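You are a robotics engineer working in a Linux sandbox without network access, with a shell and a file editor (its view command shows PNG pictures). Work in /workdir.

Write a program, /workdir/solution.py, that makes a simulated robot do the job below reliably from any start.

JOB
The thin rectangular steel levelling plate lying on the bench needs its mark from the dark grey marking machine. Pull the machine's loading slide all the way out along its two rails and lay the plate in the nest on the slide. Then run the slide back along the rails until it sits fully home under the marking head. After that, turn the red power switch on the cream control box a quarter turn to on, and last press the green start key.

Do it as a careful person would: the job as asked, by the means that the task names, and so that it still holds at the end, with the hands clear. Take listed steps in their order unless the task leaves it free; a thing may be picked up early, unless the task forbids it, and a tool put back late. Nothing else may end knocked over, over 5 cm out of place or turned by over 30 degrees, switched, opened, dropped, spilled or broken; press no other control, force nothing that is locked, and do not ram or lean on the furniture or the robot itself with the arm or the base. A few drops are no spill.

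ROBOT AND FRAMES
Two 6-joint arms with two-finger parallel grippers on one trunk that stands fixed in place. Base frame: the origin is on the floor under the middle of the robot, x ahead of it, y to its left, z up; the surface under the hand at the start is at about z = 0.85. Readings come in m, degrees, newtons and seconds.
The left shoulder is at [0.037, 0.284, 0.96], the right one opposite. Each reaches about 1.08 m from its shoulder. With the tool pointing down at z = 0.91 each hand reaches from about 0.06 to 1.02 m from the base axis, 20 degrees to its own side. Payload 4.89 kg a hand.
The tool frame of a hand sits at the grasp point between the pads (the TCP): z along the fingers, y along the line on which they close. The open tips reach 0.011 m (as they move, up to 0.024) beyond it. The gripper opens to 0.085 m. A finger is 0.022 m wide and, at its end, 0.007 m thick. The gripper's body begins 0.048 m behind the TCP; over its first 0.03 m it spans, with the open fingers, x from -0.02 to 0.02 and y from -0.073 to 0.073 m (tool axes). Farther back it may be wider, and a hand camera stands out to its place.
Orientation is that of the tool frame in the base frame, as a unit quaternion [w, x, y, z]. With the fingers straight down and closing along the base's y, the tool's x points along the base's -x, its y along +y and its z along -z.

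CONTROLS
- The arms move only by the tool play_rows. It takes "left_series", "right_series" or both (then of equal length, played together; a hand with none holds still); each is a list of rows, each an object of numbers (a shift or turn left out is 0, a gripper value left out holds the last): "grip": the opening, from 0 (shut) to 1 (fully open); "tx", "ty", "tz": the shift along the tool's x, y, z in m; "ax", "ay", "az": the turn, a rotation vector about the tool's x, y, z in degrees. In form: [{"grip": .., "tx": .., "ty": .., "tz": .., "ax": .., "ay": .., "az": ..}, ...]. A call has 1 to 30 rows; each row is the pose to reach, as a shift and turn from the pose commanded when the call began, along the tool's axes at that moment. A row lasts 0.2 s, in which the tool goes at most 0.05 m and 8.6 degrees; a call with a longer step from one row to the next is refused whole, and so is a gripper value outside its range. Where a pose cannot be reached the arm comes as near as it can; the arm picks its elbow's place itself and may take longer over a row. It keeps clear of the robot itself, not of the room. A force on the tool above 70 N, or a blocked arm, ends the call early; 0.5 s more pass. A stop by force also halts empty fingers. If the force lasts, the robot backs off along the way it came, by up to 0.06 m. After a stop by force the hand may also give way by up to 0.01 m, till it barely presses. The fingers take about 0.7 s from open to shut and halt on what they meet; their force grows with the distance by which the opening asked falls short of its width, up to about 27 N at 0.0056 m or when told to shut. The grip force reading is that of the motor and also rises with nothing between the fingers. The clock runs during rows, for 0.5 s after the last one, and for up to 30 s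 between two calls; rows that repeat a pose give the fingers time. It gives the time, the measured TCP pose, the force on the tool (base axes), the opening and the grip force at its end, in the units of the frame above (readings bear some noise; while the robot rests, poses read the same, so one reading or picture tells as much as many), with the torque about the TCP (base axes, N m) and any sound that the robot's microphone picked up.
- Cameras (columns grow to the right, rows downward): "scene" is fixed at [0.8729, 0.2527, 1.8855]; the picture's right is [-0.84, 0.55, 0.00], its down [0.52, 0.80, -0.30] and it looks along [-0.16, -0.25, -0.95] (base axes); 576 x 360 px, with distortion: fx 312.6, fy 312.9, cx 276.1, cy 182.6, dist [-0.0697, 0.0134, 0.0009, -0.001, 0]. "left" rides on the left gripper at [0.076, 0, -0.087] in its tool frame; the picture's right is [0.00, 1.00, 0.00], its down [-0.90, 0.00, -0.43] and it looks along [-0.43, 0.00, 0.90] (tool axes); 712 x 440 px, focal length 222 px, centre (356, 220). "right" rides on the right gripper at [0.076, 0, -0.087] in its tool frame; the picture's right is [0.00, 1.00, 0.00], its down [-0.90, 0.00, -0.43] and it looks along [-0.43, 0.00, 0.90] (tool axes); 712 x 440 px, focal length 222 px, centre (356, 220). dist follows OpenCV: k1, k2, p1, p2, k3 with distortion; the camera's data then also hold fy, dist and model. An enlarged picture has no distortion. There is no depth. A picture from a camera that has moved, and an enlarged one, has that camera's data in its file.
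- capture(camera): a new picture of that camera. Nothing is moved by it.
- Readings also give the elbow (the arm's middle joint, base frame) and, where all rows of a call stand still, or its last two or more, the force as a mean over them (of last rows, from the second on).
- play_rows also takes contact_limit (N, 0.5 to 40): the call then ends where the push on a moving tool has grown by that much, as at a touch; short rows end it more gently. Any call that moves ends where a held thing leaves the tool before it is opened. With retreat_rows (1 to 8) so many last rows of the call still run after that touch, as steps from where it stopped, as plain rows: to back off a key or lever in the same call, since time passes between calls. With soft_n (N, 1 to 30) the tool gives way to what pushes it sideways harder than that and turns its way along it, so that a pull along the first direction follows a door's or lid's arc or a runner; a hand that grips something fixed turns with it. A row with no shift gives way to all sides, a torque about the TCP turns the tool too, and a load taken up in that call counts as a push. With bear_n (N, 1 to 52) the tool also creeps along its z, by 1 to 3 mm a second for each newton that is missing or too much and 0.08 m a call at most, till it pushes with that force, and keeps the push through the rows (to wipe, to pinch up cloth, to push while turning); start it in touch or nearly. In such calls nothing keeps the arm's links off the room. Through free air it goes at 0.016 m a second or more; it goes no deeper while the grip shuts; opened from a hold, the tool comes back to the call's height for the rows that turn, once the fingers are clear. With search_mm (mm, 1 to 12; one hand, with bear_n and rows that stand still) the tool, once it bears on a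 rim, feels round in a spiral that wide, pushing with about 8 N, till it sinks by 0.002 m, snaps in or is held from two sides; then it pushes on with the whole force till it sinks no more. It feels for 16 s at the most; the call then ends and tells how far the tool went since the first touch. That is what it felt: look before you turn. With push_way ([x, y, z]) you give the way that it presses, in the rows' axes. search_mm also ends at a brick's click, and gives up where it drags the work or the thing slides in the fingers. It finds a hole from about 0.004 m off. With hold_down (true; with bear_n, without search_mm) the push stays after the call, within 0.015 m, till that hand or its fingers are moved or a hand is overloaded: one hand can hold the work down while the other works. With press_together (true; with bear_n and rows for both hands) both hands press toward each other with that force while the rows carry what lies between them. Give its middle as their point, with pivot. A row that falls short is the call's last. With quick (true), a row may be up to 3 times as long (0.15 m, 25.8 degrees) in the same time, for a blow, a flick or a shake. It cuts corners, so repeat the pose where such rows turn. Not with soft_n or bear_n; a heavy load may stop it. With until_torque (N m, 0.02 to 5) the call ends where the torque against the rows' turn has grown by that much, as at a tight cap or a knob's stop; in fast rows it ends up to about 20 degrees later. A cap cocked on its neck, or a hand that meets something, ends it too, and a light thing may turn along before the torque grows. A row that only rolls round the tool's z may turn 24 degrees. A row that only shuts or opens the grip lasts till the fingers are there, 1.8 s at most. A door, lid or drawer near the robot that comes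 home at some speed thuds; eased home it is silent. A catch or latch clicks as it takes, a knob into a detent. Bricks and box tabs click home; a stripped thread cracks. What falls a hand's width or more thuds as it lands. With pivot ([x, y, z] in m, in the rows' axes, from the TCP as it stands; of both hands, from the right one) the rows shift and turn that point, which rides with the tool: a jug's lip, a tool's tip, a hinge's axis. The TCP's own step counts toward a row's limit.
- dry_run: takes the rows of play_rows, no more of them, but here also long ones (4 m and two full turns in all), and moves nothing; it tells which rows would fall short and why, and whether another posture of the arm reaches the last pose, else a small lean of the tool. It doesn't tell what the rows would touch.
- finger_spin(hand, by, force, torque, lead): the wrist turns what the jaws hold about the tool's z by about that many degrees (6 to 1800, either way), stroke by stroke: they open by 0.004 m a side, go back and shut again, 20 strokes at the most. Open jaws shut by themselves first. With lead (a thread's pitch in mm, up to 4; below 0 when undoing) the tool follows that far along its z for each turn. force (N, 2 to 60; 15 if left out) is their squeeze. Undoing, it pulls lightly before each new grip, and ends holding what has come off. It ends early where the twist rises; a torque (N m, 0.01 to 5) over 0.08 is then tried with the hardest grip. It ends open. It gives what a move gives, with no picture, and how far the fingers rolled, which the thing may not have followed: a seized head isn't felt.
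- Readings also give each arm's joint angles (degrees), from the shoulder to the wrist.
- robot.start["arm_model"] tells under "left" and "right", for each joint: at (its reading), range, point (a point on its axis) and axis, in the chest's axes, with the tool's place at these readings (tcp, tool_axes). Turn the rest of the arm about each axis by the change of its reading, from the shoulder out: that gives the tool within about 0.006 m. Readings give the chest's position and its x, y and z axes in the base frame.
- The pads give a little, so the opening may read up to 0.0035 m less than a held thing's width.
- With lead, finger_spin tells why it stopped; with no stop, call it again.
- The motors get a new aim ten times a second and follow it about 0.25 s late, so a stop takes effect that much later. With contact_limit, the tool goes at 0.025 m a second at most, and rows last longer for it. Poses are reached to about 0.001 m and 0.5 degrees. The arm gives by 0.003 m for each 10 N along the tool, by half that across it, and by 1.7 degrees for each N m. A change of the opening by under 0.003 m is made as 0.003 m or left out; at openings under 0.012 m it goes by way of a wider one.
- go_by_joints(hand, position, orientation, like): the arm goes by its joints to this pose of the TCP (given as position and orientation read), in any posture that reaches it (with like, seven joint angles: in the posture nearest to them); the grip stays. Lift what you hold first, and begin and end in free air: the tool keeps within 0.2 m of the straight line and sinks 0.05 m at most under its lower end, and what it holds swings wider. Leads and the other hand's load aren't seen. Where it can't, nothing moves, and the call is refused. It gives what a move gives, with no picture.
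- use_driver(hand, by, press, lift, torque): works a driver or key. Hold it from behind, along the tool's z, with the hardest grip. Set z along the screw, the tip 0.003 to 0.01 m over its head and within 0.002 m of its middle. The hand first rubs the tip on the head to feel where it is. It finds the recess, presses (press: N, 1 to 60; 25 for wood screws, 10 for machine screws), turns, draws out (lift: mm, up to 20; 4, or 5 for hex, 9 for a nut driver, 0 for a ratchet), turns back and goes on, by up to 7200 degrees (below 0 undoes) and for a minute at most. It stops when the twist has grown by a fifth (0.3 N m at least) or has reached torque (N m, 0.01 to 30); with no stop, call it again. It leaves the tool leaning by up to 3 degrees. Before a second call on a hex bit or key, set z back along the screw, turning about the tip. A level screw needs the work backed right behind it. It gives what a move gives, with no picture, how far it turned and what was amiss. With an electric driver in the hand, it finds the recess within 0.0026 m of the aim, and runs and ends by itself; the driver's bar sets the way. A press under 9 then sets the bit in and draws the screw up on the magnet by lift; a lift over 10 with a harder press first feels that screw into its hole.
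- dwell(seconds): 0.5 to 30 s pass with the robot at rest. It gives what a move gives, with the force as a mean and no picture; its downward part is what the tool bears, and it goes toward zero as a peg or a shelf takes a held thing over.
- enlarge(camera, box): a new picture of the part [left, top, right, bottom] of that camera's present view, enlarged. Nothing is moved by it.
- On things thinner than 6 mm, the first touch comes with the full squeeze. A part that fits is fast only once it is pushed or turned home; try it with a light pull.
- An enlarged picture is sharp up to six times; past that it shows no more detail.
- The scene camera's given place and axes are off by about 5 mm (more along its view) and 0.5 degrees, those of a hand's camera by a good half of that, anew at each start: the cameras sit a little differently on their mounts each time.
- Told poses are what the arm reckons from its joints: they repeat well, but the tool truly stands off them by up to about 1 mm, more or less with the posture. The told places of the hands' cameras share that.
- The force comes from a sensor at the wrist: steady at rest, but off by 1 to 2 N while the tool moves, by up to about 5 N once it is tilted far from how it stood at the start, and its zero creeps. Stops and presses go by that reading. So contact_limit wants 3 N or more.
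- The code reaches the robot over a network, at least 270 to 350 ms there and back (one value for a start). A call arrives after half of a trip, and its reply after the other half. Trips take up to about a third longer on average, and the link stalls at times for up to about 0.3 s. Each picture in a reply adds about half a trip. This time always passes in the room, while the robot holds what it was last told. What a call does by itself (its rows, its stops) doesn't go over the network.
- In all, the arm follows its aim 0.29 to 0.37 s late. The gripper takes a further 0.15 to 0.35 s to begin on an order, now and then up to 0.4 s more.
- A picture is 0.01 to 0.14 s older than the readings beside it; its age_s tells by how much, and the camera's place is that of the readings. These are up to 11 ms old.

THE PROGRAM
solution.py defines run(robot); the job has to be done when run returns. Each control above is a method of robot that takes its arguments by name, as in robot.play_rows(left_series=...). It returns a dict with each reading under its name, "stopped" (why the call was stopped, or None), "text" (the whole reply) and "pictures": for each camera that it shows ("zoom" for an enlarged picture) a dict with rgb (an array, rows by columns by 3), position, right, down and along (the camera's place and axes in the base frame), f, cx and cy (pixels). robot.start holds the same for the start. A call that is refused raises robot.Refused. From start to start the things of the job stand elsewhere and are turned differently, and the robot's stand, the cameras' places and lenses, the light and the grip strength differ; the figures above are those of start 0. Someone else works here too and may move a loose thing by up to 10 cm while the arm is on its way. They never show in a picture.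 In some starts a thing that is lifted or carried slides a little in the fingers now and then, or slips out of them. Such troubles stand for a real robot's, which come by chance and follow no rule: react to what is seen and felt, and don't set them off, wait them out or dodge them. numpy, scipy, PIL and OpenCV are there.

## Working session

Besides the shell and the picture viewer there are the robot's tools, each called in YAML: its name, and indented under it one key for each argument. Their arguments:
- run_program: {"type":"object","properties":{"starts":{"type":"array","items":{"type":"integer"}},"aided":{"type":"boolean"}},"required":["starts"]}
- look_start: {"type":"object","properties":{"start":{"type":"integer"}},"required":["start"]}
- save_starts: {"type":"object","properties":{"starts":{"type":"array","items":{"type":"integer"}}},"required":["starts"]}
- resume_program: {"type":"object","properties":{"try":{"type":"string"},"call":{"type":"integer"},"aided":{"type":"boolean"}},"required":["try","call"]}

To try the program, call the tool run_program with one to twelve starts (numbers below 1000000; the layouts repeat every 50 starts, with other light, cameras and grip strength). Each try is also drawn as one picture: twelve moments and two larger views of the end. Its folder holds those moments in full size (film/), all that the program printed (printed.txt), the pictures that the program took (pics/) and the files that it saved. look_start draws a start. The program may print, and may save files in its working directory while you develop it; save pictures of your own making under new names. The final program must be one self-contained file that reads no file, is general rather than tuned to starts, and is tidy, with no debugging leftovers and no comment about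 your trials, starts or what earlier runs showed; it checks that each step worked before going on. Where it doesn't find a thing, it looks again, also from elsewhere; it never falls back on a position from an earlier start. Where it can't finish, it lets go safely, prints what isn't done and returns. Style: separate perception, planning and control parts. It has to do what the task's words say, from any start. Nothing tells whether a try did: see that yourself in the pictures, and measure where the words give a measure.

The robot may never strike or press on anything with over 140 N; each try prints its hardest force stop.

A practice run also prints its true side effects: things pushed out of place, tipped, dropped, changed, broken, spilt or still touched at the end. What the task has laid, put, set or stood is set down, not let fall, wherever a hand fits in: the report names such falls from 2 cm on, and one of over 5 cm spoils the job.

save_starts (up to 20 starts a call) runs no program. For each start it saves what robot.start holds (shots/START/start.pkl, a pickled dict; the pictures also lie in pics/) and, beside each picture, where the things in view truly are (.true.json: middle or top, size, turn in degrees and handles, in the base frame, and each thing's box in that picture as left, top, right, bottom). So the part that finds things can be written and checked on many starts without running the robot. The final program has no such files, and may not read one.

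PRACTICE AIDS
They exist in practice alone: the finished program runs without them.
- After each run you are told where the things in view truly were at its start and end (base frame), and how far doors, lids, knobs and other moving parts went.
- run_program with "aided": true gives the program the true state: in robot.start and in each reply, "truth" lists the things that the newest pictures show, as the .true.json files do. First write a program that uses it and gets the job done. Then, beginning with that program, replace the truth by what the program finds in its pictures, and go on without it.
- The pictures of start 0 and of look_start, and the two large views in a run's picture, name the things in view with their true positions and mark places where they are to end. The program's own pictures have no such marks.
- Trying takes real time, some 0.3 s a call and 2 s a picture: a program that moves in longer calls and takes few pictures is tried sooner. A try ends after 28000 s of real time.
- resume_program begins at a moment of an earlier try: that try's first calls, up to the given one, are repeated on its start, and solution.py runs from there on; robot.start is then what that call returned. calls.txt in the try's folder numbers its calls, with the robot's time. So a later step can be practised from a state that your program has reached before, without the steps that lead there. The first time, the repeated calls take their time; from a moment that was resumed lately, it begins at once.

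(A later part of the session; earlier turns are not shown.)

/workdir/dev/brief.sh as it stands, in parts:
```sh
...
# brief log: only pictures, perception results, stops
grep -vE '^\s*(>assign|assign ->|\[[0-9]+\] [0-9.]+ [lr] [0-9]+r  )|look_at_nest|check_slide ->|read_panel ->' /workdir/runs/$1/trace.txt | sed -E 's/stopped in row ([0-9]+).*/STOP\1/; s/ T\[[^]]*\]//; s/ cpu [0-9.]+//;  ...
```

run_program:
  starts: [5,12,13,14,15,16,18,19,20,21,22,23]
  aided: true

```text
start 5: the program ran to its end; ended at 177 s after 84 calls; force stops 0; side effects: none; picture: runs/015_start5/film.png
truly, at the start (base frame, m): dot-peen marker loading slide middle [0.871, -0.065, 0.894], slid to 0.0 (shut 0.0, open 0.17); one hundred by fifty millimetre levelling plate middle [0.553, -0.03, 0.851], turned -19.0 degrees; dot-peen marker marking nest top [0.877, -0.071, 0.9], turned -135.0 degrees; dot-peen marker power switch middle [0.684, -0.146, 0.916], turned to 0.0 degrees (shut 0.0, open 90.0); dot-peen marker start key middle [0.589, -0.25, 0.92], slid to -0.0 (shut 0.0, open 0.005); dot-peen marker text dial middle [0.634, -0.196, 0.916], turned to -0.0 degrees (shut 0.0, open 90.0); dot-peen marker stylus middle [0.877, -0.071, 1.046], slid to 0.0 (shut 0.0, open 0.047); mushroomed electrode middle [0.828, 0.291, 0.88], turned -135.0 degrees
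truly, at the end (base frame, m): dot-peen marker loading slide middle [0.871, -0.065, 0.894], slid to 0.0 (shut 0.0, open 0.17); one hundred by fifty millimetre levelling plate middle [0.875, -0.07, 0.903], turned 45.0 degrees; dot-peen marker marking nest top [0.877, -0.071, 0.9], turned -135.0 degrees; dot-peen marker power switch middle [0.684, -0.146, 0.916], turned to 90.0 degrees (shut 0.0, open 90.0); dot-peen marker start key middle [0.589, -0.25, 0.92], slid to -0.0 (shut 0.0, open 0.005); dot-peen marker text dial middle [0.634, -0.196, 0.916], turned to -0.0 degrees (shut 0.0, open 90.0)
truly, parts that move: dot-peen marker loading slide slides from 0 (shut) to 170 (open) mm: 0 at the start, 0 to 170 on the way, 0 at the end; dot-peen marker power switch turns from 0 (shut) to 90 (open) degrees: 0 at the start, 0 to 90 on the way, 90 at the end; dot-peen marker start key slides from 0 (shut) to 5 (open) mm: -0 at the start, -0 to 4.5 on the way, -0 at the end; dot-peen marker text dial turns from 0 (shut) to 90 (open) degrees: -0 at the start, -0 to -0 on the way, -0 at the end; dot-peen marker stylus slides from 0 (shut) to 47 (open) mm: 0 at the start, 0 to 45.6 on the way, 0.3 at the end; caps drawer slides from 0 (shut) to 464 (open) mm: 0 at the start, 0 to 0 on the way, 0 at the end; bushes drawer slides from 0 (shut) to 464 (open) mm: 0 at the start, 0 to 0 on the way, 0 at the end
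calibrate find_plate pull_slide_out pick_plate carry_plate lay_plate seat_plate push_slide_home read_panel read_panel
The plate is loaded, the power is on and the start key has been pressed.

start 12: the program ran to its end; ended at 185 s after 90 calls; force stops 0; side effects: none; picture: runs/015_start12/film.png
truly, at the start (base frame, m): dot-peen marker loading slide middle [0.871, -0.065, 0.894], slid to 0.0 (shut 0.0, open 0.17); one hundred by fifty millimetre levelling plate middle [0.911, 0.329, 0.851], turned -19.0 degrees; dot-peen marker marking nest top [0.877, -0.071, 0.9], turned -135.0 degrees; dot-peen marker power switch middle [0.684, -0.146, 0.916], turned to 0.0 degrees (shut 0.0, open 90.0); dot-peen marker start key middle [0.589, -0.25, 0.92], slid to -0.0 (shut 0.0, open 0.005); dot-peen marker text dial middle [0.634, -0.196, 0.916], turned to -0.0 degrees (shut 0.0, open 90.0); dot-peen marker stylus middle [0.877, -0.071, 1.046], slid to 0.0 (shut 0.0, open 0.047)
truly, at the end (base frame, m): dot-peen marker loading slide middle [0.871, -0.065, 0.894], slid to 0.0 (shut 0.0, open 0.17); one hundred by fifty millimetre levelling plate middle [0.875, -0.069, 0.903], turned 45.0 degrees; dot-peen marker marking nest top [0.877, -0.071, 0.9], turned -135.0 degrees; dot-peen marker power switch middle [0.684, -0.146, 0.916], turned to 89.1 degrees (shut 0.0, open 90.0); dot-peen marker start key middle [0.589, -0.25, 0.92], slid to -0.0 (shut 0.0, open 0.005); dot-peen marker text dial middle [0.634, -0.196, 0.916], turned to -0.0 degrees (shut 0.0, open 90.0)
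truly, parts that move: dot-peen marker loading slide slides from 0 (shut) to 170 (open) mm: 0 at the start, 0 to 170 on the way, 0 at the end; dot-peen marker power switch turns from 0 (shut) to 90 (open) degrees: 0 at the start, 0 to 90 on the way, 89.1 at the end; dot-peen marker start key slides from 0 (shut) to 5 (open) mm: -0 at the start, -0 to 4.2 on the way, -0 at the end; dot-peen marker text dial turns from 0 (shut) to 90 (open) degrees: -0 at the start, -0 to -0 on the way, -0 at the end; dot-peen marker stylus slides from 0 (shut) to 47 (open) mm: 0 at the start, 0 to 45.6 on the way, 0.3 at the end; caps drawer slides from 0 (shut) to 464 (open) mm: 0 at the start, 0 to 0 on the way, 0 at the end; bushes drawer slides from 0 (shut) to 464 (open) mm: 0 at the start, 0 to 0 on the way, 0 at the end; tip dresser dressing head slides from 0 (shut) to 112 (open) mm: -0 at the start, -0 to -0 on the way, -0 at the end
calibrate find_plate pull_slide_out pick_plate carry_plate lay_plate seat_plate push_slide_home read_panel read_panel
The plate is loaded, the power is on and the start key has been pressed.

start 13: the program ran to its end; ended at 164 s after 81 calls; force stops 0; side effects: none; picture: runs/015_start13/film.png
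truly, at the start (base frame, m): dot-peen marker loading slide middle [0.871, 0.006, 0.894], slid to 0.0 (shut 0.0, open 0.17); one hundred by fifty millimetre levelling plate middle [0.733, 0.325, 0.851], turned -91.0 degrees; dot-peen marker marking nest top [0.877, 0.0, 0.9], turned -135.0 degrees; dot-peen marker power switch middle [0.684, -0.076, 0.916], turned to 0.0 degrees (shut 0.0, open 90.0); dot-peen marker start key middle [0.589, -0.179, 0.92], slid to -0.0 (shut 0.0, open 0.005); dot-peen marker text dial middle [0.634, -0.125, 0.916], turned to -0.0 degrees (shut 0.0, open 90.0); dot-peen marker stylus middle [0.877, 0.0, 1.046], slid to 0.0 (shut 0.0, open 0.047)
truly, at the end (base frame, m): dot-peen marker loading slide middle [0.871, 0.006, 0.894], slid to 0.0 (shut 0.0, open 0.17); one hundred by fifty millimetre levelling plate middle [0.876, 0.002, 0.903], turned -135.0 degrees; dot-peen marker marking nest top [0.877, 0.0, 0.9], turned -135.0 degrees; dot-peen marker power switch middle [0.684, -0.076, 0.916], turned to 90.0 degrees (shut 0.0, open 90.0); dot-peen marker start key middle [0.589, -0.179, 0.92], slid to -0.0 (shut 0.0, open 0.005)
truly, parts that move: dot-peen marker loading slide slides from 0 (shut) to 170 (open) mm: 0 at the start, 0 to 170 on the way, 0 at the end; dot-peen marker power switch turns from 0 (shut) to 90 (open) degrees: 0 at the start, 0 to 90 on the way, 90 at the end; dot-peen marker start key slides from 0 (shut) to 5 (open) mm: -0 at the start, -0 to 4.2 on the way, -0 at the end; dot-peen marker text dial turns from 0 (shut) to 90 (open) degrees: -0 at the start, -0 to -0 on the way, -0 at the end; dot-peen marker stylus slides from 0 (shut) to 47 (open) mm: 0 at the start, 0 to 45.6 on the way,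 45.6 at the end; caps drawer slides from 0 (shut) to 464 (open) mm: 0 at the start, 0 to 0 on the way, 0 at the end; bushes drawer slides from 0 (shut) to 464 (open) mm: 0 at the start, 0 to 0 on the way, 0 at the end
calibrate find_plate pull_slide_out pick_plate carry_plate lay_plate seat_plate push_slide_home read_panel read_panel
The plate is loaded, the power is on and the start key has been pressed.

start 14: the program ran to its end; ended at 201 s after 100 calls; force stops 0; side effects: none; picture: runs/015_start14/film.png
truly, at the start (base frame, m): dot-peen marker loading slide middle [0.941, -0.065, 0.894], slid to 0.0 (shut 0.0, open 0.17); one hundred by fifty millimetre levelling plate middle [0.993, 0.298, 0.851], turned -136.0 degrees; dot-peen marker marking nest top [0.948, -0.071, 0.9], turned -135.0 degrees; dot-peen marker power switch middle [0.754, -0.146, 0.916], turned to 0.0 degrees (shut 0.0, open 90.0); dot-peen marker start key middle [0.66, -0.25, 0.92], slid to -0.0 (shut 0.0, open 0.005); dot-peen marker text dial middle [0.705, -0.196, 0.916], turned to -0.0 degrees (shut 0.0, open 90.0); dot-peen marker stylus middle [0.948, -0.071, 1.046], slid to 0.0 (shut 0.0, open 0.047)
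truly, at the end (base frame, m): dot-peen marker loading slide middle [0.941, -0.065, 0.894], slid to 0.0 (shut 0.0, open 0.17); one hundred by fifty millimetre levelling plate middle [0.948, -0.074, 0.903], turned -135.0 degrees; dot-peen marker marking nest top [0.948, -0.071, 0.9], turned -135.0 degrees; dot-peen marker power switch middle [0.754, -0.146, 0.916], turned to 90.0 degrees (shut 0.0, open 90.0); dot-peen marker start key middle [0.66, -0.25, 0.92], slid to -0.0 (shut 0.0, open 0.005)
truly, parts that move: dot-peen marker loading slide slides from 0 (shut) to 170 (open) mm: 0 at the start, 0 to 170 on the way, 0 at the end; dot-peen marker power switch turns from 0 (shut) to 90 (open) degrees: 0 at the start, 0 to 90 on the way, 90 at the end; dot-peen marker start key slides from 0 (shut) to 5 (open) mm: -0 at the start, -0 to 4.4 on the way, -0 at the end; dot-peen marker text dial turns from 0 (shut) to 90 (open) degrees: -0 at the start, -0 to -0 on the way, -0 at the end; dot-peen marker stylus slides from 0 (shut) to 47 (open) mm: 0 at the start, 0 to 45.6 on the way, 0.3 at the end; caps drawer slides from 0 (shut) to 464 (open) mm: 0 at the start, 0 to 0 on the way, 0 at the end; bushes drawer slides from 0 (shut) to 464 (open) mm: 0 at the start, 0 to 0 on the way, 0 at the end; tip dresser dressing head slides from 0 (shut) to 112 (open) mm: -0 at the start, -0 to -0 on the way, -0 at the end
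calibrate find_plate slide_plate find_plate pull_slide_out pick_plate carry_plate seat_plate slide_plate push_slide_home read_panel read_panel
The plate is loaded, the power is on and the start key has been pressed.

start 15: the program ran to its end; ended at 177 s after 85 calls; force stops 0; side effects: none; picture: runs/015_start15/film.png
truly, at the start (base frame, m): dot-peen marker loading slide middle [0.871, -0.065, 0.894], slid to 0.0 (shut 0.0, open 0.17); one hundred by fifty millimetre levelling plate middle [0.855, 0.442, 0.851], turned 128.0 degrees; dot-peen marker marking nest top [0.877, -0.071, 0.9], turned -135.0 degrees; dot-peen marker power switch middle [0.684, -0.146, 0.916], turned to 0.0 degrees (shut 0.0, open 90.0); dot-peen marker start key middle [0.589, -0.25, 0.92], slid to -0.0 (shut 0.0, open 0.005); dot-peen marker text dial middle [0.634, -0.196, 0.916], turned to -0.0 degrees (shut 0.0, open 90.0); dot-peen marker stylus middle [0.877, -0.071, 1.046], slid to 0.0 (shut 0.0, open 0.047)
truly, at the end (base frame, m): dot-peen marker loading slide middle [0.871, -0.065, 0.894], slid to 0.0 (shut 0.0, open 0.17); one hundred by fifty millimetre levelling plate middle [0.876, -0.069, 0.903], turned 45.0 degrees; dot-peen marker marking nest top [0.877, -0.071, 0.9], turned -135.0 degrees; dot-peen marker power switch middle [0.684, -0.146, 0.916], turned to 90.0 degrees (shut 0.0, open 90.0); dot-peen marker start key middle [0.589, -0.25, 0.92], slid to -0.0 (shut 0.0, open 0.005); dot-peen marker text dial middle [0.634, -0.196, 0.916], turned to -0.0 degrees (shut 0.0, open 90.0)
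truly, parts that move: dot-peen marker loading slide slides from 0 (shut) to 170 (open) mm: 0 at the start, 0 to 170 on the way, 0 at the end; dot-peen marker power switch turns from 0 (shut) to 90 (open) degrees: 0 at the start, 0 to 90 on the way, 90 at the end; dot-peen marker start key slides from 0 (shut) to 5 (open) mm: -0 at the start, -0 to 4.2 on the way, -0 at the end; dot-peen marker text dial turns from 0 (shut) to 90 (open) degrees: -0 at the start, -0 to -0 on the way, -0 at the end; dot-peen marker stylus slides from 0 (shut) to 47 (open) mm: 0 at the start, 0 to 45.6 on the way, 0.3 at the end; caps drawer slides from 0 (shut) to 464 (open) mm: 0 at the start, 0 to 0 on the way, 0 at the end; bushes drawer slides from 0 (shut) to 464 (open) mm: 0 at the start, 0 to 0 on the way, 0 at the end; tip dresser dressing head slides from 0 (shut) to 112 (open) mm: -0 at the start, -0 to -0 on the way, -0 at the end
calibrate find_plate pull_slide_out pick_plate carry_plate lay_plate seat_plate push_slide_home read_panel read_panel
The plate is loaded, the power is on and the start key has been pressed.

start 16: the program ran to its end; ended at 174 s after 89 calls; force stops 0; side effects: none; picture: runs/015_start16/film.png
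truly, at the start (base frame, m): dot-peen marker loading slide middle [0.871, -0.065, 0.894], slid to 0.0 (shut 0.0, open 0.17); one hundred by fifty millimetre levelling plate middle [0.761, 0.252, 0.851], turned 21.0 degrees; dot-peen marker marking nest top [0.877, -0.071, 0.9], turned -135.0 degrees; dot-peen marker power switch middle [0.684, -0.146, 0.916], turned to 0.0 degrees (shut 0.0, open 90.0); dot-peen marker start key middle [0.589, -0.25, 0.92], slid to -0.0 (shut 0.0, open 0.005); dot-peen marker text dial middle [0.634, -0.196, 0.916], turned to -0.0 degrees (shut 0.0, open 90.0)
truly, at the end (base frame, m): dot-peen marker loading slide middle [0.871, -0.065, 0.894], slid to 0.0 (shut 0.0, open 0.17); one hundred by fifty millimetre levelling plate middle [0.875, -0.069, 0.903], turned 45.0 degrees; dot-peen marker marking nest top [0.877, -0.071, 0.9], turned -135.0 degrees; dot-peen marker power switch middle [0.684, -0.146, 0.916], turned to 90.0 degrees (shut 0.0, open 90.0); dot-peen marker start key middle [0.589, -0.25, 0.92], slid to -0.0 (shut 0.0, open 0.005); dot-peen marker text dial middle [0.634, -0.196, 0.916], turned to -0.0 degrees (shut 0.0, open 90.0)
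truly, parts that move: dot-peen marker loading slide slides from 0 (shut) to 170 (open) mm: 0 at the start, 0 to 170 on the way, 0 at the end; dot-peen marker power switch turns from 0 (shut) to 90 (open) degrees: 0 at the start, 0 to 90 on the way, 90 at the end; dot-peen marker start key slides from 0 (shut) to 5 (open) mm: -0 at the start, -0 to 4 on the way, -0 at the end; dot-peen marker text dial turns from 0 (shut) to 90 (open) degrees: -0 at the start, -0 to -0 on the way, -0 at the end; caps drawer slides from 0 (shut) to 464 (open) mm: 0 at the start, 0 to 0 on the way, 0 at the end; dot-peen marker stylus slides from 0 (shut) to 47 (open) mm: 0 at the start, 0 to 45.6 on the way, 0.3 at the end; bushes drawer slides from 0 (shut) to 464 (open) mm: 0 at the start, 0 to 0 on the way, 0 at the end
calibrate find_plate pull_slide_out pick_plate find_plate pick_plate carry_plate lay_plate seat_plate push_slide_home read_panel read_panel
The plate is loaded, the power is on and the start key has been pressed.

start 18: the program ran to its end; ended at 178 s after 91 calls; force stops 0; side effects: none; picture: runs/015_start18/film.png
truly, at the start (base frame, m): dot-peen marker loading slide middle [0.906, -0.1, 0.894], slid to 0.0 (shut 0.0, open 0.17); one hundred by fifty millimetre levelling plate middle [0.631, 0.028, 0.851], turned 0.0 degrees; dot-peen marker marking nest top [0.912, -0.106, 0.9], turned -135.0 degrees; dot-peen marker power switch middle [0.719, -0.182, 0.916], turned to 0.0 degrees (shut 0.0, open 90.0); dot-peen marker start key middle [0.624, -0.285, 0.92], slid to -0.0 (shut 0.0, open 0.005); dot-peen marker text dial middle [0.669, -0.231, 0.916], turned to -0.0 degrees (shut 0.0, open 90.0); dot-peen marker stylus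 middle [0.912, -0.106, 1.046], slid to 0.0 (shut 0.0, open 0.047)
truly, at the end (base frame, m): dot-peen marker loading slide middle [0.906, -0.1, 0.894], slid to 0.0 (shut 0.0, open 0.17); one hundred by fifty millimetre levelling plate middle [0.912, -0.105, 0.903], turned 45.0 degrees; dot-peen marker marking nest top [0.912, -0.106, 0.9], turned -135.0 degrees; dot-peen marker power switch middle [0.719, -0.182, 0.916], turned to 90.0 degrees (shut 0.0, open 90.0); dot-peen marker start key middle [0.624, -0.285, 0.92], slid to -0.0 (shut 0.0, open 0.005); dot-peen marker text dial middle [0.669, -0.231, 0.916], turned to -0.0 degrees (shut 0.0, open 90.0)
truly, parts that move: dot-peen marker loading slide slides from 0 (shut) to 170 (open) mm: 0 at the start, 0 to 170 on the way, 0 at the end; dot-peen marker power switch turns from 0 (shut) to 90 (open) degrees: 0 at the start, 0 to 90 on the way, 90 at the end; dot-peen marker start key slides from 0 (shut) to 5 (open) mm: -0 at the start, -0 to 4.5 on the way, -0 at the end; dot-peen marker text dial turns from 0 (shut) to 90 (open) degrees: -0 at the start, -0 to -0 on the way, -0 at the end; dot-peen marker stylus slides from 0 (shut) to 47 (open) mm: 0 at the start, 0 to 45.6 on the way, 0.3 at the end; caps drawer slides from 0 (shut) to 464 (open) mm: 0 at the start, 0 to 0 on the way, 0 at the end; bushes drawer slides from 0 (shut) to 464 (open) mm: 0 at the start, 0 to 0 on the way, 0 at the end
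calibrate find_plate pull_slide_out pick_plate find_plate pick_plate carry_plate lay_plate seat_plate push_slide_home read_panel read_panel
The plate is loaded, the power is on and the start key has been pressed.

start 19: the program ran to its end; ended at 184 s after 90 calls; force stops 0; side effects: none; picture: runs/015_start19/film.png
truly, at the start (base frame, m): dot-peen marker loading slide middle [0.906, -0.1, 0.894], slid to 0.0 (shut 0.0, open 0.17); one hundred by fifty millimetre levelling plate middle [0.645, -0.008, 0.851], turned 10.0 degrees; dot-peen marker marking nest top [0.912, -0.106, 0.9], turned -135.0 degrees; dot-peen marker power switch middle [0.719, -0.182, 0.916], turned to 0.0 degrees (shut 0.0, open 90.0); dot-peen marker start key middle [0.624, -0.285, 0.92], slid to -0.0 (shut 0.0, open 0.005); dot-peen marker text dial middle [0.669, -0.231, 0.916], turned to -0.0 degrees (shut 0.0, open 90.0); mushroomed electrode middle [0.858, 0.25, 0.88], turned -135.0 degrees; dot-peen marker stylus middle [0.912, -0.106, 1.046], slid to 0.0 (shut 0.0, open 0.047)
truly, at the end (base frame, m): dot-peen marker loading slide middle [0.906, -0.1, 0.894], slid to 0.0 (shut 0.0, open 0.17); one hundred by fifty millimetre levelling plate middle [0.911, -0.105, 0.903], turned 45.0 degrees; dot-peen marker marking nest top [0.912, -0.106, 0.9], turned -135.0 degrees; dot-peen marker power switch middle [0.719, -0.182, 0.916], turned to 90.0 degrees (shut 0.0, open 90.0); dot-peen marker start key middle [0.624, -0.285, 0.92], slid to -0.0 (shut 0.0, open 0.005); dot-peen marker text dial middle [0.669, -0.231, 0.916], turned to -0.0 degrees (shut 0.0, open 90.0)
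truly, parts that move: dot-peen marker loading slide slides from 0 (shut) to 170 (open) mm: 0 at the start, 0 to 170 on the way, 0 at the end; dot-peen marker power switch turns from 0 (shut) to 90 (open) degrees: 0 at the start, 0 to 90 on the way, 90 at the end; dot-peen marker start key slides from 0 (shut) to 5 (open) mm: -0 at the start, -0 to 4.6 on the way, -0 at the end; dot-peen marker text dial turns from 0 (shut) to 90 (open) degrees: -0 at the start, -0 to -0 on the way, -0 at the end; dot-peen marker stylus slides from 0 (shut) to 47 (open) mm: 0 at the start, 0 to 45.6 on the way, 0.3 at the end; caps drawer slides from 0 (shut) to 464 (open) mm: 0 at the start, 0 to 0 on the way, 0 at the end; bushes drawer slides from 0 (shut) to 464 (open) mm: 0 at the start, 0 to 0 on the way, 0 at the end
calibrate find_plate pull_slide_out pick_plate carry_plate lay_plate seat_plate push_slide_home read_panel read_panel
The plate is loaded, the power is on and the start key has been pressed.

start 20: the program ran to its end; ended at 197 s after 97 calls; force stops 0; side effects: none; picture: runs/015_start20/film.png
truly, at the start (base frame, m): dot-peen marker loading slide middle [0.871, -0.065, 0.894], slid to 0.0 (shut 0.0, open 0.17); one hundred by fifty millimetre levelling plate middle [0.808, 0.216, 0.851], turned -175.0 degrees; dot-peen marker marking nest top [0.877, -0.071, 0.9], turned -135.0 degrees; dot-peen marker power switch middle [0.684, -0.146, 0.916], turned to 0.0 degrees (shut 0.0, open 90.0); dot-peen marker start key middle [0.589, -0.25, 0.92], slid to -0.0 (shut 0.0, open 0.005); dot-peen marker text dial middle [0.634, -0.196, 0.916], turned to -0.0 degrees (shut 0.0, open 90.0); dot-peen marker stylus middle [0.877,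 -0.071, 1.046], slid to 0.0 (shut 0.0, open 0.047); mushroomed electrode middle [1.024, 0.362, 0.88], turned -135.0 degrees; caps drawer middle [0.704, 0.004, 0.688], slid to 0.0 (shut 0.0, open 0.464)
truly, at the end (base frame, m): dot-peen marker loading slide middle [0.871, -0.065, 0.894], slid to 0.0 (shut 0.0, open 0.17); one hundred by fifty millimetre levelling plate middle [0.875, -0.07, 0.903], turned -135.0 degrees; dot-peen marker marking nest top [0.877, -0.071, 0.9], turned -135.0 degrees; dot-peen marker power switch middle [0.684, -0.146, 0.916], turned to 90.0 degrees (shut 0.0, open 90.0); dot-peen marker start key middle [0.589, -0.25, 0.92], slid to -0.0 (shut 0.0, open 0.005); dot-peen marker text dial middle [0.634, -0.196, 0.916], turned to -0.0 degrees (shut 0.0, open 90.0)
truly, parts that move: dot-peen marker loading slide slides from 0 (shut) to 170 (open) mm: 0 at the start, 0 to 170 on the way, 0 at the end; dot-peen marker power switch turns from 0 (shut) to 90 (open) degrees: 0 at the start, 0 to 90 on the way, 90 at the end; dot-peen marker start key slides from 0 (shut) to 5 (open) mm: -0 at the start, -0 to 4.4 on the way, -0 at the end; dot-peen marker text dial turns from 0 (shut) to 90 (open) degrees: -0 at the start, -0 to -0 on the way, -0 at the end; dot-peen marker stylus slides from 0 (shut) to 47 (open) mm: 0 at the start, 0 to 45.6 on the way, 0.3 at the end; caps drawer slides from 0 (shut) to 464 (open) mm: 0 at the start, 0 to 0 on the way, 0 at the end
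calibrate find_plate pull_slide_out pick_plate find_plate pick_plate carry_plate lay_plate seat_plate push_slide_home read_panel read_panel
The plate is loaded, the power is on and the start key has been pressed.

start 21: the program ran to its end; ended at 222 s after 122 calls; force stops 0; side effects: none; picture: runs/015_start21/film.png
truly, at the start (base frame, m): dot-peen marker loading slide middle [0.871, 0.006, 0.894], slid to 0.0 (shut 0.0, open 0.17); one hundred by fifty millimetre levelling plate middle [0.866, 0.283, 0.851], turned -4.0 degrees; dot-peen marker marking nest top [0.877, 0.0, 0.9], turned -135.0 degrees; dot-peen marker power switch middle [0.684, -0.076, 0.916], turned to 0.0 degrees (shut 0.0, open 90.0); dot-peen marker start key middle [0.589, -0.179, 0.92], slid to -0.0 (shut 0.0, open 0.005); dot-peen marker text dial middle [0.634, -0.125, 0.916], turned to -0.0 degrees (shut 0.0, open 90.0); dot-peen marker stylus middle [0.877, 0.0, 1.046], slid to 0.0 (shut 0.0, open 0.047)
truly, at the end (base frame, m): dot-peen marker loading slide middle [0.871, 0.006, 0.894], slid to 0.0 (shut 0.0, open 0.17); one hundred by fifty millimetre levelling plate middle [0.876, 0.001, 0.904], turned 44.0 degrees; dot-peen marker marking nest top [0.877, 0.0, 0.9], turned -135.0 degrees; dot-peen marker power switch middle [0.684, -0.076, 0.916], turned to 90.0 degrees (shut 0.0, open 90.0); dot-peen marker start key middle [0.589, -0.179, 0.92], slid to -0.0 (shut 0.0, open 0.005)
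truly, parts that move: dot-peen marker loading slide slides from 0 (shut) to 170 (open) mm: 0 at the start, 0 to 170 on the way, 0 at the end; dot-peen marker power switch turns from 0 (shut) to 90 (open) degrees: 0 at the start, 0 to 90 on the way, 90 at the end; dot-peen marker start key slides from 0 (shut) to 5 (open) mm: -0 at the start, -0 to 4.4 on the way, -0 at the end; dot-peen marker text dial turns from 0 (shut) to 90 (open) degrees: -0 at the start, -0 to -0 on the way, -0 at the end; dot-peen marker stylus slides from 0 (shut) to 47 (open) mm: 0 at the start, 0 to 44.2 on the way, 44.2 at the end; caps drawer slides from 0 (shut) to 464 (open) mm: 0 at the start, 0 to 0 on the way, 0 at the end; bushes drawer slides from 0 (shut) to 464 (open) mm: 0 at the start, 0 to 0 on the way, 0 at the end; tip dresser dressing head slides from 0 (shut) to 112 (open) mm: -0 at the start, -0 to -0 on the way, -0 at the end
calibrate find_plate pull_slide_out pick_plate find_plate pick_plate carry_plate lay_plate seat_plate slide_plate slide_plate push_slide_home read_panel read_panel
The plate is loaded, the power is on and the start key has been pressed.

start 22: the program ran to its end; ended at 194 s after 95 calls; force stops 0; side effects: none; picture: runs/015_start22/film.png
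truly, at the start (base frame, m): dot-peen marker loading slide middle [0.871, -0.065, 0.894], slid to 0.0 (shut 0.0, open 0.17); one hundred by fifty millimetre levelling plate middle [0.695, 0.216, 0.851], turned 41.0 degrees; dot-peen marker marking nest top [0.877, -0.071, 0.9], turned -135.0 degrees; dot-peen marker power switch middle [0.684, -0.146, 0.916], turned to 0.0 degrees (shut 0.0, open 90.0); dot-peen marker start key middle [0.589, -0.25, 0.92], slid to -0.0 (shut 0.0, open 0.005); dot-peen marker text dial middle [0.634, -0.196, 0.916], turned to -0.0 degrees (shut 0.0, open 90.0); dot-peen marker stylus middle [0.877, -0.071, 1.046], slid to 0.0 (shut 0.0, open 0.047)
truly, at the end (base frame, m): dot-peen marker loading slide middle [0.871, -0.065, 0.894], slid to 0.0 (shut 0.0, open 0.17); one hundred by fifty millimetre levelling plate middle [0.875, -0.069, 0.903], turned 45.0 degrees; dot-peen marker marking nest top [0.877, -0.071, 0.9], turned -135.0 degrees; dot-peen marker power switch middle [0.684, -0.146, 0.916], turned to 90.0 degrees (shut 0.0, open 90.0); dot-peen marker start key middle [0.589, -0.25, 0.92], slid to -0.0 (shut 0.0, open 0.005); dot-peen marker text dial middle [0.634, -0.196, 0.916], turned to -0.0 degrees (shut 0.0, open 90.0)
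truly, parts that move: dot-peen marker loading slide slides from 0 (shut) to 170 (open) mm: 0 at the start, 0 to 170 on the way, 0 at the end; dot-peen marker power switch turns from 0 (shut) to 90 (open) degrees: 0 at the start, 0 to 90 on the way, 90 at the end; dot-peen marker start key slides from 0 (shut) to 5 (open) mm: -0 at the start, -0 to 4 on the way, -0 at the end; dot-peen marker text dial turns from 0 (shut) to 90 (open) degrees: -0 at the start, -0 to -0 on the way, -0 at the end; dot-peen marker stylus slides from 0 (shut) to 47 (open) mm: 0 at the start, 0 to 45.6 on the way, 0.3 at the end; caps drawer slides from 0 (shut) to 464 (open) mm: 0 at the start, 0 to 0 on the way, 0 at the end; bushes drawer slides from 0 (shut) to 464 (open) mm: 0 at the start, 0 to 0 on the way, 0 at the end
calibrate find_plate pull_slide_out pick_plate find_plate pick_plate carry_plate lay_plate seat_plate push_slide_home read_panel read_panel
The plate is loaded, the power is on and the start key has been pressed.

start 23: the program ran to its end; ended at 170 s after 84 calls; force stops 0; side effects: none; picture: runs/015_start23/film.png
truly, at the start (base frame, m): dot-peen marker loading slide middle [0.906, -0.1, 0.894], slid to 0.0 (shut 0.0, open 0.17); one hundred by fifty millimetre levelling plate middle [0.818, 0.159, 0.851], turned -92.0 degrees; dot-peen marker marking nest top [0.912, -0.106, 0.9], turned -135.0 degrees; dot-peen marker power switch middle [0.719, -0.182, 0.916], turned to 0.0 degrees (shut 0.0, open 90.0); dot-peen marker start key middle [0.624, -0.285, 0.92], slid to -0.0 (shut 0.0, open 0.005); dot-peen marker text dial middle [0.669, -0.231, 0.916], turned to -0.0 degrees (shut 0.0, open 90.0); dot-peen marker stylus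 middle [0.912, -0.106, 1.046], slid to 0.0 (shut 0.0, open 0.047)
truly, at the end (base frame, m): dot-peen marker loading slide middle [0.906, -0.1, 0.894], slid to 0.0 (shut 0.0, open 0.17); one hundred by fifty millimetre levelling plate middle [0.911, -0.105, 0.903], turned -135.0 degrees; dot-peen marker marking nest top [0.912, -0.106, 0.9], turned -135.0 degrees; dot-peen marker power switch middle [0.719, -0.182, 0.916], turned to 90.0 degrees (shut 0.0, open 90.0); dot-peen marker start key middle [0.624, -0.285, 0.92], slid to -0.0 (shut 0.0, open 0.005); dot-peen marker text dial middle [0.669, -0.231, 0.916], turned to -0.0 degrees (shut 0.0, open 90.0)
truly, parts that move: dot-peen marker loading slide slides from 0 (shut) to 170 (open) mm: 0 at the start, 0 to 170 on the way, 0 at the end; dot-peen marker power switch turns from 0 (shut) to 90 (open) degrees: 0 at the start, 0 to 90 on the way, 90 at the end; dot-peen marker start key slides from 0 (shut) to 5 (open) mm: -0 at the start, -0 to 4.5 on the way, -0 at the end; dot-peen marker text dial turns from 0 (shut) to 90 (open) degrees: -0 at the start, -0 to -0 on the way, -0 at the end; dot-peen marker stylus slides from 0 (shut) to 47 (open) mm: 0 at the start, 0 to 0 on the way, 0 at the end; caps drawer slides from 0 (shut) to 464 (open) mm: 0 at the start, 0 to 0 on the way, 0 at the end; bushes drawer slides from 0 (shut) to 464 (open) mm: 0 at the start, 0 to 0 on the way, 0 at the end
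calibrate find_plate pull_slide_out pick_plate carry_plate lay_plate seat_plate push_slide_home read_panel read_panel
The plate is loaded, the power is on and the start key has been pressed.
```

```bash
cd /workdir; sed -n '/>transfer_plate/,/>run_in/p' runs/015_start21/trace.txt | sed -E 's/^ +//; s/ T\[[^]]*\]//; s/stopped in row ([0-9]+).*/STOP\1/; s/ W\[[^]]*\] h[-0-9.]+//g' | grep -v "nest support" | cut -c1-170
```

```text
>transfer_plate t=58.8
>pick_plate t=58.8
[33] 60.9 l 1r  [169.8  -0.  130.3][-90.1  -0.3   0. ] w0.07 F[0.1, 0.0, -0.4]  
[34] 64.6 l 14r  [ 180.7 -100.6  100.9][-22.2  -0.2  -0. ] w0.07 F[0.3, 0.9, -0.8]  
[35] 68.1 l 13r  [ 206.3 -193.    70.5][41.   0.1 -0. ] w0.07 F[-0.5, 0.5, 0.0]  
[36] enlarge left TRUE plate [0.866, 0.283, 0.851] yaw -4.0 tilt 0 slide 0.17
confirm_plate -> [ 206.4 -193.     3.5][40.9  0.   0. ] cpu 0.0
[37] 69.9 l 2r  [ 206.1 -193.1   41.4][40.9  0.1 -0.1] w0.07 F[-0.4, 0.3, -0.5]  
[38] 71.1 l 1r  [ 206.8 -192.2   27.6][40.9  0.1 -0.1] w0.07 F[0.5, 0.4, 0.2]  
[39] 73.4 l 7r {'contact_limit': 4} [ 207.2 -193.3   19.4][40.9  0.1  0.5] w0.07 F[0.7, 1.3, 1.1]  STOP7
[40] 75.0 l 3r  [ 206.1 -193.1   68.9][40.9 -0.2  0.4] w0.07 F[1.0, 0.5, -0.4]  
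transfer_plate -> False
>find_plate t=75.0
[41] 77.1 l 4r  [ 208.  -191.5  182.7][45.2  0.2  0. ] w0.07 F[0.4, 1.3, -0.1]  
[42] 78.6 l 1r  [ 207.9 -191.5  182.7][45.2  0.2  0. ] w0.0847 F[0.7, 0.9, 0.2]  
[43] capture left TRUE plate [0.912, 0.256, 0.851] yaw -5.0 tilt 0 slide 0.17
locate_posts -> ([ 288. -544.]) cpu 0.0
support [[1.0, 1.0, 1.0, 1.0, 1.0], [0.4, 1.0, 0.0, 1.0, 0.2]]
locate_plate -> [ 154.4 -206.9    3.4][39.7  0.   0. ] cpu 0.2
find_plate -> [ 154.4 -206.9    3. ][39.7  0.   0. ]
>make_room t=78.6
make_room -> False
>transfer_plate t=78.6
>pick_plate t=78.6
[44] 81.3 l 1r  [ 207.9 -191.5  182.7][45.2  0.2  0. ] w0.07 F[0.5, 1.6, 0.1]  
[45] 83.0 l 4r  [ 155.4 -205.7   71. ][39.6 -0.  -0.1] w0.07 F[0.7, 0.7, -0.2]  
[46] enlarge left TRUE plate [0.912, 0.256, 0.851] yaw -5.0 tilt 0 slide 0.17
confirm_plate -> [ 155.2 -206.3    3.8][39.7  0.1  0. ] cpu 0.0
[47] 84.9 l 2r  [ 155.  -205.9   41.4][39.6  0.1 -0.1] w0.07 F[0.9, 0.6, 0.3]  
[48] 86.0 l 1r  [ 155.  -205.7   28.2][39.6  0.1 -0.1] w0.07 F[0.6, 0.3, 0.7]  
[49] 88.6 l 7r {'contact_limit': 4} [ 154.7 -206.2   16.7][39.6 -0.3  0.2] w0.07 F[0.8, 0.1, 1.5]  STOP7
[50] 90.1 l 3r  [ 155.9 -205.2   21.6][39.6  0.2 -0.1] w0.07 F[0.1, 0.2, 0.7]  
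[51] 92.3 l 1r  [ 155.8 -205.2   21.5][39.6  0.2 -0.2] w0.0499 F[0.0, 0.5, 0.0]  
pick_plate -> [ 619.2  619.4 -831.9][-135.    0. -180.]
>carry_plate t=92.3
[52] 93.4 l 1r  [ 155.5 -205.2   36.2][39.6  0.1 -0.2] w0.0499 F[1.2, 0.4, -1.7]  
[53] 97.5 l 16r  [ 167.6 -150.4   37.3][82.  -0.   0.1] w0.0499 F[1.2, -0.1, -1.4]  
[54] 101.5 l 15r  [172.2   0.8  86.5][90.2 -0.   0.1] w0.0499 F[0.8, 0.4, -1.6]  
carry_plate -> True
>lay_plate t=101.5
[55] enlarge left TRUE plate [0.754, 0.122, 0.917] yaw 45.0 tilt 0 slide 0.17
support [[0.96, 1.0, 1.0, 0.92, 0.95], [0.96, 1.0, 1.0, 0.92, 0.95]]
locate_held_plate -> [172.4  -1.   68.1][90.2 -0.1  0.1] cpu 0.2
locate_nest -> [168.4  -1.4  52. ][-0.7  0.   0. ] cpu 0.0
[56] 103.6 l 2r  [169.9   0.4  80. ][89.2 -0.1 -0. ] w0.0499 F[0.9, 0.6, -0.9]  
>set_down t=103.6
[57] 105.5 l 23r {'contact_limit': 4} [169.9   0.4  74.6][89.2  0.   0. ] w0.0499 F[1.0, 0.2, 0.8]  STOP6
[58] 107.1 l 1r  [170.    0.3  74.6][89.2  0.   0. ] w0.0563 F[1.1, 0.6, 0.1]  
[59] 108.6 l 3r  [170.2   0.7 124.1][89.2  0.   0. ] w0.0563 F[0.7, 0.4, 0.0]  
transfer_plate -> True
>seat_plate t=108.6
>find_plate_on_slide t=108.6
[60] 109.8 l 1r  [170.2   0.5 130.4][89.9  0.  -0.1] w0.0563 F[0.5, -0.4, -1.2]  
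[61] 111.3 l 1r  [170.2   0.6 130.4][89.9 -0.1 -0. ] w0.0851 F[0.6, -0.7, -1.1]  
[62] enlarge left TRUE plate [0.756, 0.121, 0.904] yaw 44.0 tilt 0 slide 0.17
locate_nest -> [169.1  -1.4  51.8][ 0.1 -0.   0. ] cpu 0.0
support [[1.0, 1.0, 0.75, 1.0, 0.85], [1.0, 1.0, 0.75, 1.0, 0.85]]
locate_plate_on_slide -> [169.8  -1.2  56.3][89.3 -0.  -3.3] cpu 0.1
find_plate_on_slide -> ([169.8  -1.2  56.3][89.3  0.   0. ], [169.1  -1.4  51.8][0.1 0.  0. ])
is_seated -> False cpu 0.0
>slide_plate t=111.3
[63] 114.0 l 1r  [170.2   0.6 130.3][89.9 -0.1 -0. ] w0.0161 F[0.7, -0.5, -0.9]  
[64] 115.1 l 1r  [169.   -1.4 131.4][89.4 -0.1 -0.1] w0.0161 F[0.2, -0.3, -0.3]  
[65] 116.7 l 3r  [169.9  -0.5  91.1][89.4 -0.1 -0.1] w0.0161 F[0.6, 0.0, -0.2]  
[66] 119.3 l 9r {'contact_limit': 4} [169.6  -0.7  80.5][89.4 -0.1 -0.1] w0.0161 F[0.9, 0.4, 0.9]  STOP9
[67] 120.4 l 1r {'bear_n': 5} [170.6  -0.8  80.5][89.9  0.2  0.4] w0.0161 F[0.1, -1.0, 3.9]  
[68] 121.9 l 3r  [170.3  -1.2 128.8][89.9  0.2  0.4] w0.0161 F[0.8, 0.9, -0.6]  
slide_plate -> [ 605.9  621.5 -850. ][-134.4    0.     0. ]
>check_slide t=121.9
[69] 123.0 l 1r  [170.7   0.5 129.6][89.9 -0.1 -0. ] w0.0161 F[1.5, 0.0, 0.0]  
[70] 125.0 l 1r  [170.6   0.5 129.6][89.9 -0.1 -0. ] w0.0851 F[1.5, 0.3, 0.0]  
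[71] enlarge left TRUE plate [0.756, 0.121, 0.904] yaw 44.0 tilt 0 slide 0.17
locate_nest -> [169.   -1.2  51.9][0.1 0.  0. ] cpu 0.1
check_slide -> ([169.   -1.2  51.9][0.1 0.  0. ], view)
>find_plate_on_slide t=125.0
[72] 126.6 l 1r  [168.3   0.3 130.6][89.9 -0.1 -0. ] w0.0851 F[0.7, 1.2, -0.5]  
[73] enlarge left TRUE plate [0.756, 0.121, 0.904] yaw 44.0 tilt 0 slide 0.17
locate_nest -> [169.   -1.4  52. ][0.1 0.  0. ] cpu 0.0
support [[1.0, 1.0, 0.67, 0.92, 0.8], [0.96, 1.0, 0.67, 0.92, 0.8]]
locate_plate_on_slide -> [169.7  -1.5  56.5][89.3 -0.1 -3.3] cpu 0.1
find_plate_on_slide -> ([169.7  -1.5  56.5][89.3  0.   0. ], [169.   -1.4  52. ][0.1 0.  0. ])
is_seated -> False cpu 0.0
>slide_plate t=126.6
[74] 129.0 l 1r  [168.3   0.3 130.6][89.9 -0.1 -0. ] w0.0165 F[0.9, 1.5, -0.6]  
[75] 130.1 l 1r  [169.5  -1.3 130.7][89.4 -0.1 -0.1] w0.0165 F[1.0, 0.5, -0.1]  
[76] 131.6 l 3r  [169.9  -1.   90.6][89.4  0.1  0.3] w0.0165 F[0.9, -0.1, 0.8]  
[77] 134.1 l 8r {'contact_limit': 4} [169.2  -0.8  80.5][89.4  0.2  0.2] w0.0165 F[1.1, 0.9, 0.6]  STOP8
[78] 135.2 l 1r {'bear_n': 5} [170.3  -0.7  80.5][89.9 -0.1 -0. ] w0.0165 F[1.4, -0.6, 3.4]  
[79] 137.0 l 3r  [170.3  -0.8 128.1][89.9 -0.2 -0.2] w0.0165 F[0.4, 0.3, -0.8]  
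slide_plate -> [ 613.7  626.5 -850. ][-134.3    0.     0. ]
>check_slide t=137.0
[80] 138.2 l 1r  [168.    0.2 130.3][89.9 -0.2 -0.2] w0.0165 F[0.9, 0.9, 0.2]  
[81] 140.5 l 1r  [168.7   0.7 130.2][89.9  0.   0. ] w0.0851 F[0.8, 0.4, 0.2]  
[82] enlarge left TRUE plate [0.756, 0.121, 0.904] yaw 44.0 tilt 0 slide 0.17
locate_nest -> [169.1  -1.2  51.9][0.1 0.  0. ] cpu 0.1
check_slide -> ([169.1  -1.2  51.9][0.1 0.  0. ], view)
>find_plate_on_slide t=140.5
[83] 142.2 l 1r  [168.7   0.7 130.2][89.9  0.   0. ] w0.0851 F[1.1, 0.7, 0.2]  
[84] enlarge left TRUE plate [0.756, 0.121, 0.904] yaw 44.0 tilt 0 slide 0.17
locate_nest -> [169.1  -1.2  51.9][0.1 0.  0. ] cpu 0.0
support [[0.96, 1.0, 0.67, 0.92, 0.95], [0.96, 1.0, 0.67, 0.92, 0.95]]
locate_plate_on_slide -> [170.3  -1.3  56.4][89.5 -0.  -3.3] cpu 0.1
find_plate_on_slide -> ([170.3  -1.3  56.4][89.5  0.   0. ], [169.1  -1.2  51.9][0.1 0.  0. ])
is_seated -> True cpu 0.0
seat_plate -> True
>run_in t=142.2
```

```bash
cd /workdir; sed -n '/>carry_plate/,/>switch_on/p' runs/015_start14/trace.txt | sed -E 's/^ +//; s/ T\[[^]]*\]//; s/stopped in row ([0-9]+).*/STOP\1/; s/ W\[[^]]*\] h[-0-9.]+//g' | grep -v "nest support" | cut -c1-170; for s in 16 18 20 22; do echo == $s; grep -E "TRUE plate|confirm_plate" runs/015_start$s/trace.txt | sed -E 's/^ +//' | head -9 | tail -6 | cut -c1-120; done
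```

```text
>carry_plate t=84.9
[43] 86.0 l 1r  [ 313.6 -288.1   34.1][88.2 -0.  -0.3] w0.0499 F[-0.1, 0.4, -1.6]  
[44] 91.4 l 22r  [308.8 104.7  36.4][89.8 -0.2 -0.1] w0.0499 F[0.5, 0.5, -1.1]  
[45] 96.2 l 21r  [171.2  17.5  86.5][90.3  0.2  0.2] w0.0091 F[-0.4, 0.2, -0.1]  STOP21
>set_down t=96.2
carry_plate -> False
[46] 97.8 l 3r  [171.4  17.5 137. ][90.3  0.3  0.2] w0.0 F[-0.1, 0.5, -0.1]  
transfer_plate -> True
>seat_plate t=97.8
>find_plate_on_slide t=97.8
[47] 98.9 l 1r  [169.7   0.6 129.8][90.3 -0.2  0.2] w0.0 F[-0.5, 0.2, -0.9]  
[48] 100.8 l 1r  [169.5   0.4 129.7][90.  -0.2 -0.2] w0.0852 F[-0.2, 0.8, 0.1]  
[49] enlarge left TRUE plate [0.794, 0.011, 0.904] yaw -133.0 tilt 0 slide 0.17
locate_nest -> [169.7  -1.2  51.4][-0.2 -0.   0. ] cpu 0.0
support [[0.76, 0.52, 0.58, 0.0, 0.0], [0.56, 0.44, 0.67, 0.0, 0.0]]
support [[0.6, 0.2, 1.0, 1.0, 0.5], [0.44, 0.6, 0.92, 0.92, 0.35]]
locate_plate_on_slide -> None cpu 0.4
[50] capture left TRUE plate [0.794, 0.011, 0.904] yaw -133.0 tilt 0 slide 0.17
locate_nest -> [169.7  -1.6  50.6][-0.2 -0.  -0. ] cpu 0.0
support [[0.52, 0.16, 0.75, 0.0, 0.0], [0.04, 0.48, 0.75, 0.0, 0.0]]
support [[1.0, 0.92, 1.0, 1.0, 1.0], [1.0, 0.92, 1.0, 1.0, 1.0]]
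locate_plate_on_slide -> [166.   49.2  55.7][91.3  0.2  0. ] cpu 0.4
find_plate_on_slide -> ([166.   49.2  55.7][91.3  0.   0. ], [169.7  -1.6  50.6][-0.2  0.   0. ])
is_seated -> False cpu 0.0
>slide_plate t=100.8
[51] 104.6 l 1r  [169.5   0.4 129.7][90.  -0.2 -0.2] w0.0161 F[0.0, 0.7, -0.2]  
[52] 106.1 l 2r  [166.1  49.5 130. ][91.2  0.3  0.2] w0.0161 F[-0.4, 0.7, 0.0]  
[53] 107.6 l 3r  [165.8  50.3  90.3][91.7 -0.3 -0.1] w0.0161 F[-0.1, 0.1, 0.6]  
[54] 110.2 l 9r {'contact_limit': 4} [165.8  50.4  80.2][91.2 -0.2 -0.1] w0.0161 F[-0.2, 0.7, 0.8]  STOP9
[55] 112.5 l 7r {'bear_n': 5} [166.9   0.   79.2][89.7  0.1  0.3] w0.0161 F[-2.0, -0.8, 4.6]  
[56] 114.1 l 3r  [167.3  -1.1 127.1][89.8  0.1  0. ] w0.0161 F[-0.1, 0.6, -0.4]  
slide_plate -> [ 734.3  550.2 -850. ][-136.9    0.     0. ]
>check_slide t=114.1
[57] 115.2 l 1r  [169.5   1.1 130.3][89.8  0.2  0.1] w0.0161 F[0.1, 0.6, -0.4]  
[58] 117.5 l 1r  [169.4   1.2 130.1][89.8  0.1  0. ] w0.0852 F[0.0, 0.2, -0.3]  
[59] enlarge left TRUE plate [0.828, 0.046, 0.903] yaw -135.0 tilt 4 slide 0.17
locate_nest -> [169.4  -1.   51.4][-0.2 -0.   0. ] cpu 0.1
check_slide -> ([169.4  -1.   51.4][-0.2 -0.   0. ], view)
>find_plate_on_slide t=117.5
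[60] 119.2 l 1r  [169.5   0.1 129.1][90.2  0.1  0. ] w0.0852 F[0.1, 0.8, -0.4]  
[61] enlarge left TRUE plate [0.828, 0.046, 0.903] yaw -135.0 tilt 4 slide 0.17
locate_nest -> [169.5  -1.2  51.3][-0.2 -0.   0. ] cpu 0.0
support [[1.0, 1.0, 0.92, 1.0, 0.8], [1.0, 1.0, 0.92, 1.0, 0.8]]
locate_plate_on_slide -> [167.1   0.7  55.3][89.9 -0.1  3.5] cpu 0.1
find_plate_on_slide -> ([167.1   0.7  55.3][89.9  0.   0. ], [169.5  -1.2  51.3][-0.2  0.   0. ])
is_seated -> True cpu 0.0
seat_plate -> True
>run_in t=119.2
>push_slide_home t=119.2
>move_slide t=119.2
[62] 122.0 l 1r  [169.6   0.2 129.2][90.2  0.1  0. ] w0.024 F[0.1, 1.1, -0.1]  
[63] 124.3 l 6r  [277.8   0.5 105.1][90.   0.1 28. ] w0.024 F[-1.0, 0.9, -0.6]  
[64] 125.6 l 2r  [263.8   0.1  79.1][90.1  0.  27.8] w0.024 F[-0.9, 1.3, -0.6]  
[65] 128.7 l 11r {'contact_limit': 10} [253.9   0.9  60.6][89.6  0.1 28.3] w0.024 F[-0.8, 1.3, -0.5]  
[66] 130.5 l 1r  [253.9   0.8  60.5][89.5 -0.  28.3] w0.0115 F[-0.7, 1.6, 0.1]  
>run_to_stop t=130.5
[67] 134.2 l 14r  [94.5  1.8 60.7][89.7 -0.4 27.4] w0.0115 F[-5.8, -0.7, 0.0]  
[68] 136.8 l 9r {'contact_limit': 10} [84.3  1.5 60.7][89.8 -0.1 27.8] w0.0115 F[-3.8, -0.3, -0.5] ['heard: click'] STOP9
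run_to_stop -> True
[69] 138.4 l 1r  [84.4 -0.1 60.6][90.3  0.4 28.3] w0.024 F[-0.5, 1.3, -0.7]  
[70] 140.1 l 3r  [107.8   0.3 104.5][90.4  0.4 28.3] w0.024 F[-0.5, 1.5, -0.8]  
move_slide -> True
>check_slide t=140.1
[71] 144.9 l 19r  [115.8   0.  187.2][ 0.2 40.1  0.1] w0.024 F[-0.6, 1.3, -1.6]  
[72] 146.8 l 1r  [115.6   0.2 187.4][-0.  40.1 -0. ] w0.0852 F[-0.6, 1.3, -1.4]  
[73] enlarge left TRUE plate [0.948, -0.074, 0.903] yaw -135.0 tilt 4 slide -0.0
locate_nest -> None cpu 0.1
[74] capture left TRUE plate [0.948, -0.074, 0.903] yaw -135.0 tilt 4 slide -0.0
locate_nest -> [-1.4 -0.2 50.6][-0.1  0.  -0. ] cpu 0.1
check_slide -> ([-1.4 -0.2 50.6][-0.1  0.  -0. ], view)
push_slide_home -> ([-1.4 -0.2 50.6][-0.1  0.  -0. ], view)
nest_is_loaded -> True cpu 0.0
>switch_on t=146.8
== 16
[10] enlarge left TRUE plate [0.761, 0.252, 0.851] yaw 21.0 tilt 0 slide 0.0
[12] capture left TRUE plate [0.761, 0.252, 0.851] yaw 21.0 tilt 0 slide 0.0
[25] enlarge left TRUE plate [0.761, 0.252, 0.851] yaw 21.0 tilt 0 slide 0.17
[28] enlarge left TRUE plate [0.83, 0.198, 0.851] yaw 25.0 tilt 0 slide 0.17
confirm_plate -> None cpu 0.0
[31] capture left TRUE plate [0.83, 0.198, 0.851] yaw 25.0 tilt 0 slide 0.17
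== 18
[10] enlarge left TRUE plate [0.631, 0.028, 0.851] yaw 0.0 tilt 0 slide 0.0
[12] capture left TRUE plate [0.631, 0.028, 0.851] yaw 0.0 tilt 0 slide 0.0
[25] enlarge left TRUE plate [0.631, 0.028, 0.851] yaw 0.0 tilt 0 slide 0.17
[28] enlarge left TRUE plate [0.591, 0.061, 0.851] yaw 0.0 tilt 0 slide 0.17
confirm_plate -> None cpu 0.0
[31] capture left TRUE plate [0.591, 0.061, 0.851] yaw 0.0 tilt 0 slide 0.17
== 20
[10] enlarge left TRUE plate [0.808, 0.216, 0.851] yaw -175.0 tilt 0 slide 0.0
[12] capture left TRUE plate [0.808, 0.216, 0.851] yaw -175.0 tilt 0 slide 0.0
[25] enlarge left TRUE plate [0.808, 0.216, 0.851] yaw -175.0 tilt 0 slide 0.17
[30] enlarge left TRUE plate [0.808, 0.216, 0.851] yaw -175.0 tilt 0 slide 0.17
confirm_plate -> [ 250.9 -154.4    3.8][-130.2   -0.1    0. ] W[808.3 217.1 853.8] h5.1 cpu 0.0
[40] capture left TRUE plate [0.881, 0.224, 0.851] yaw -175.0 tilt 0 slide 0.17
== 22
[10] enlarge left TRUE plate [0.695, 0.216, 0.851] yaw 41.0 tilt 0 slide 0.0
[12] capture left TRUE plate [0.695, 0.216, 0.851] yaw 41.0 tilt 0 slide 0.0
[25] enlarge left TRUE plate [0.695, 0.216, 0.851] yaw 41.0 tilt 0 slide 0.17
[29] enlarge left TRUE plate [0.695, 0.216, 0.851] yaw 41.0 tilt 0 slide 0.17
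confirm_plate -> [329.5 -72.6   3. ][-93.6   0.   -0. ] W[695.1 213.9 853. ] h41.5 cpu 0.0
[39] capture left TRUE plate [0.722, 0.31, 0.851] yaw 42.0 tilt 0 slide 0.17
```

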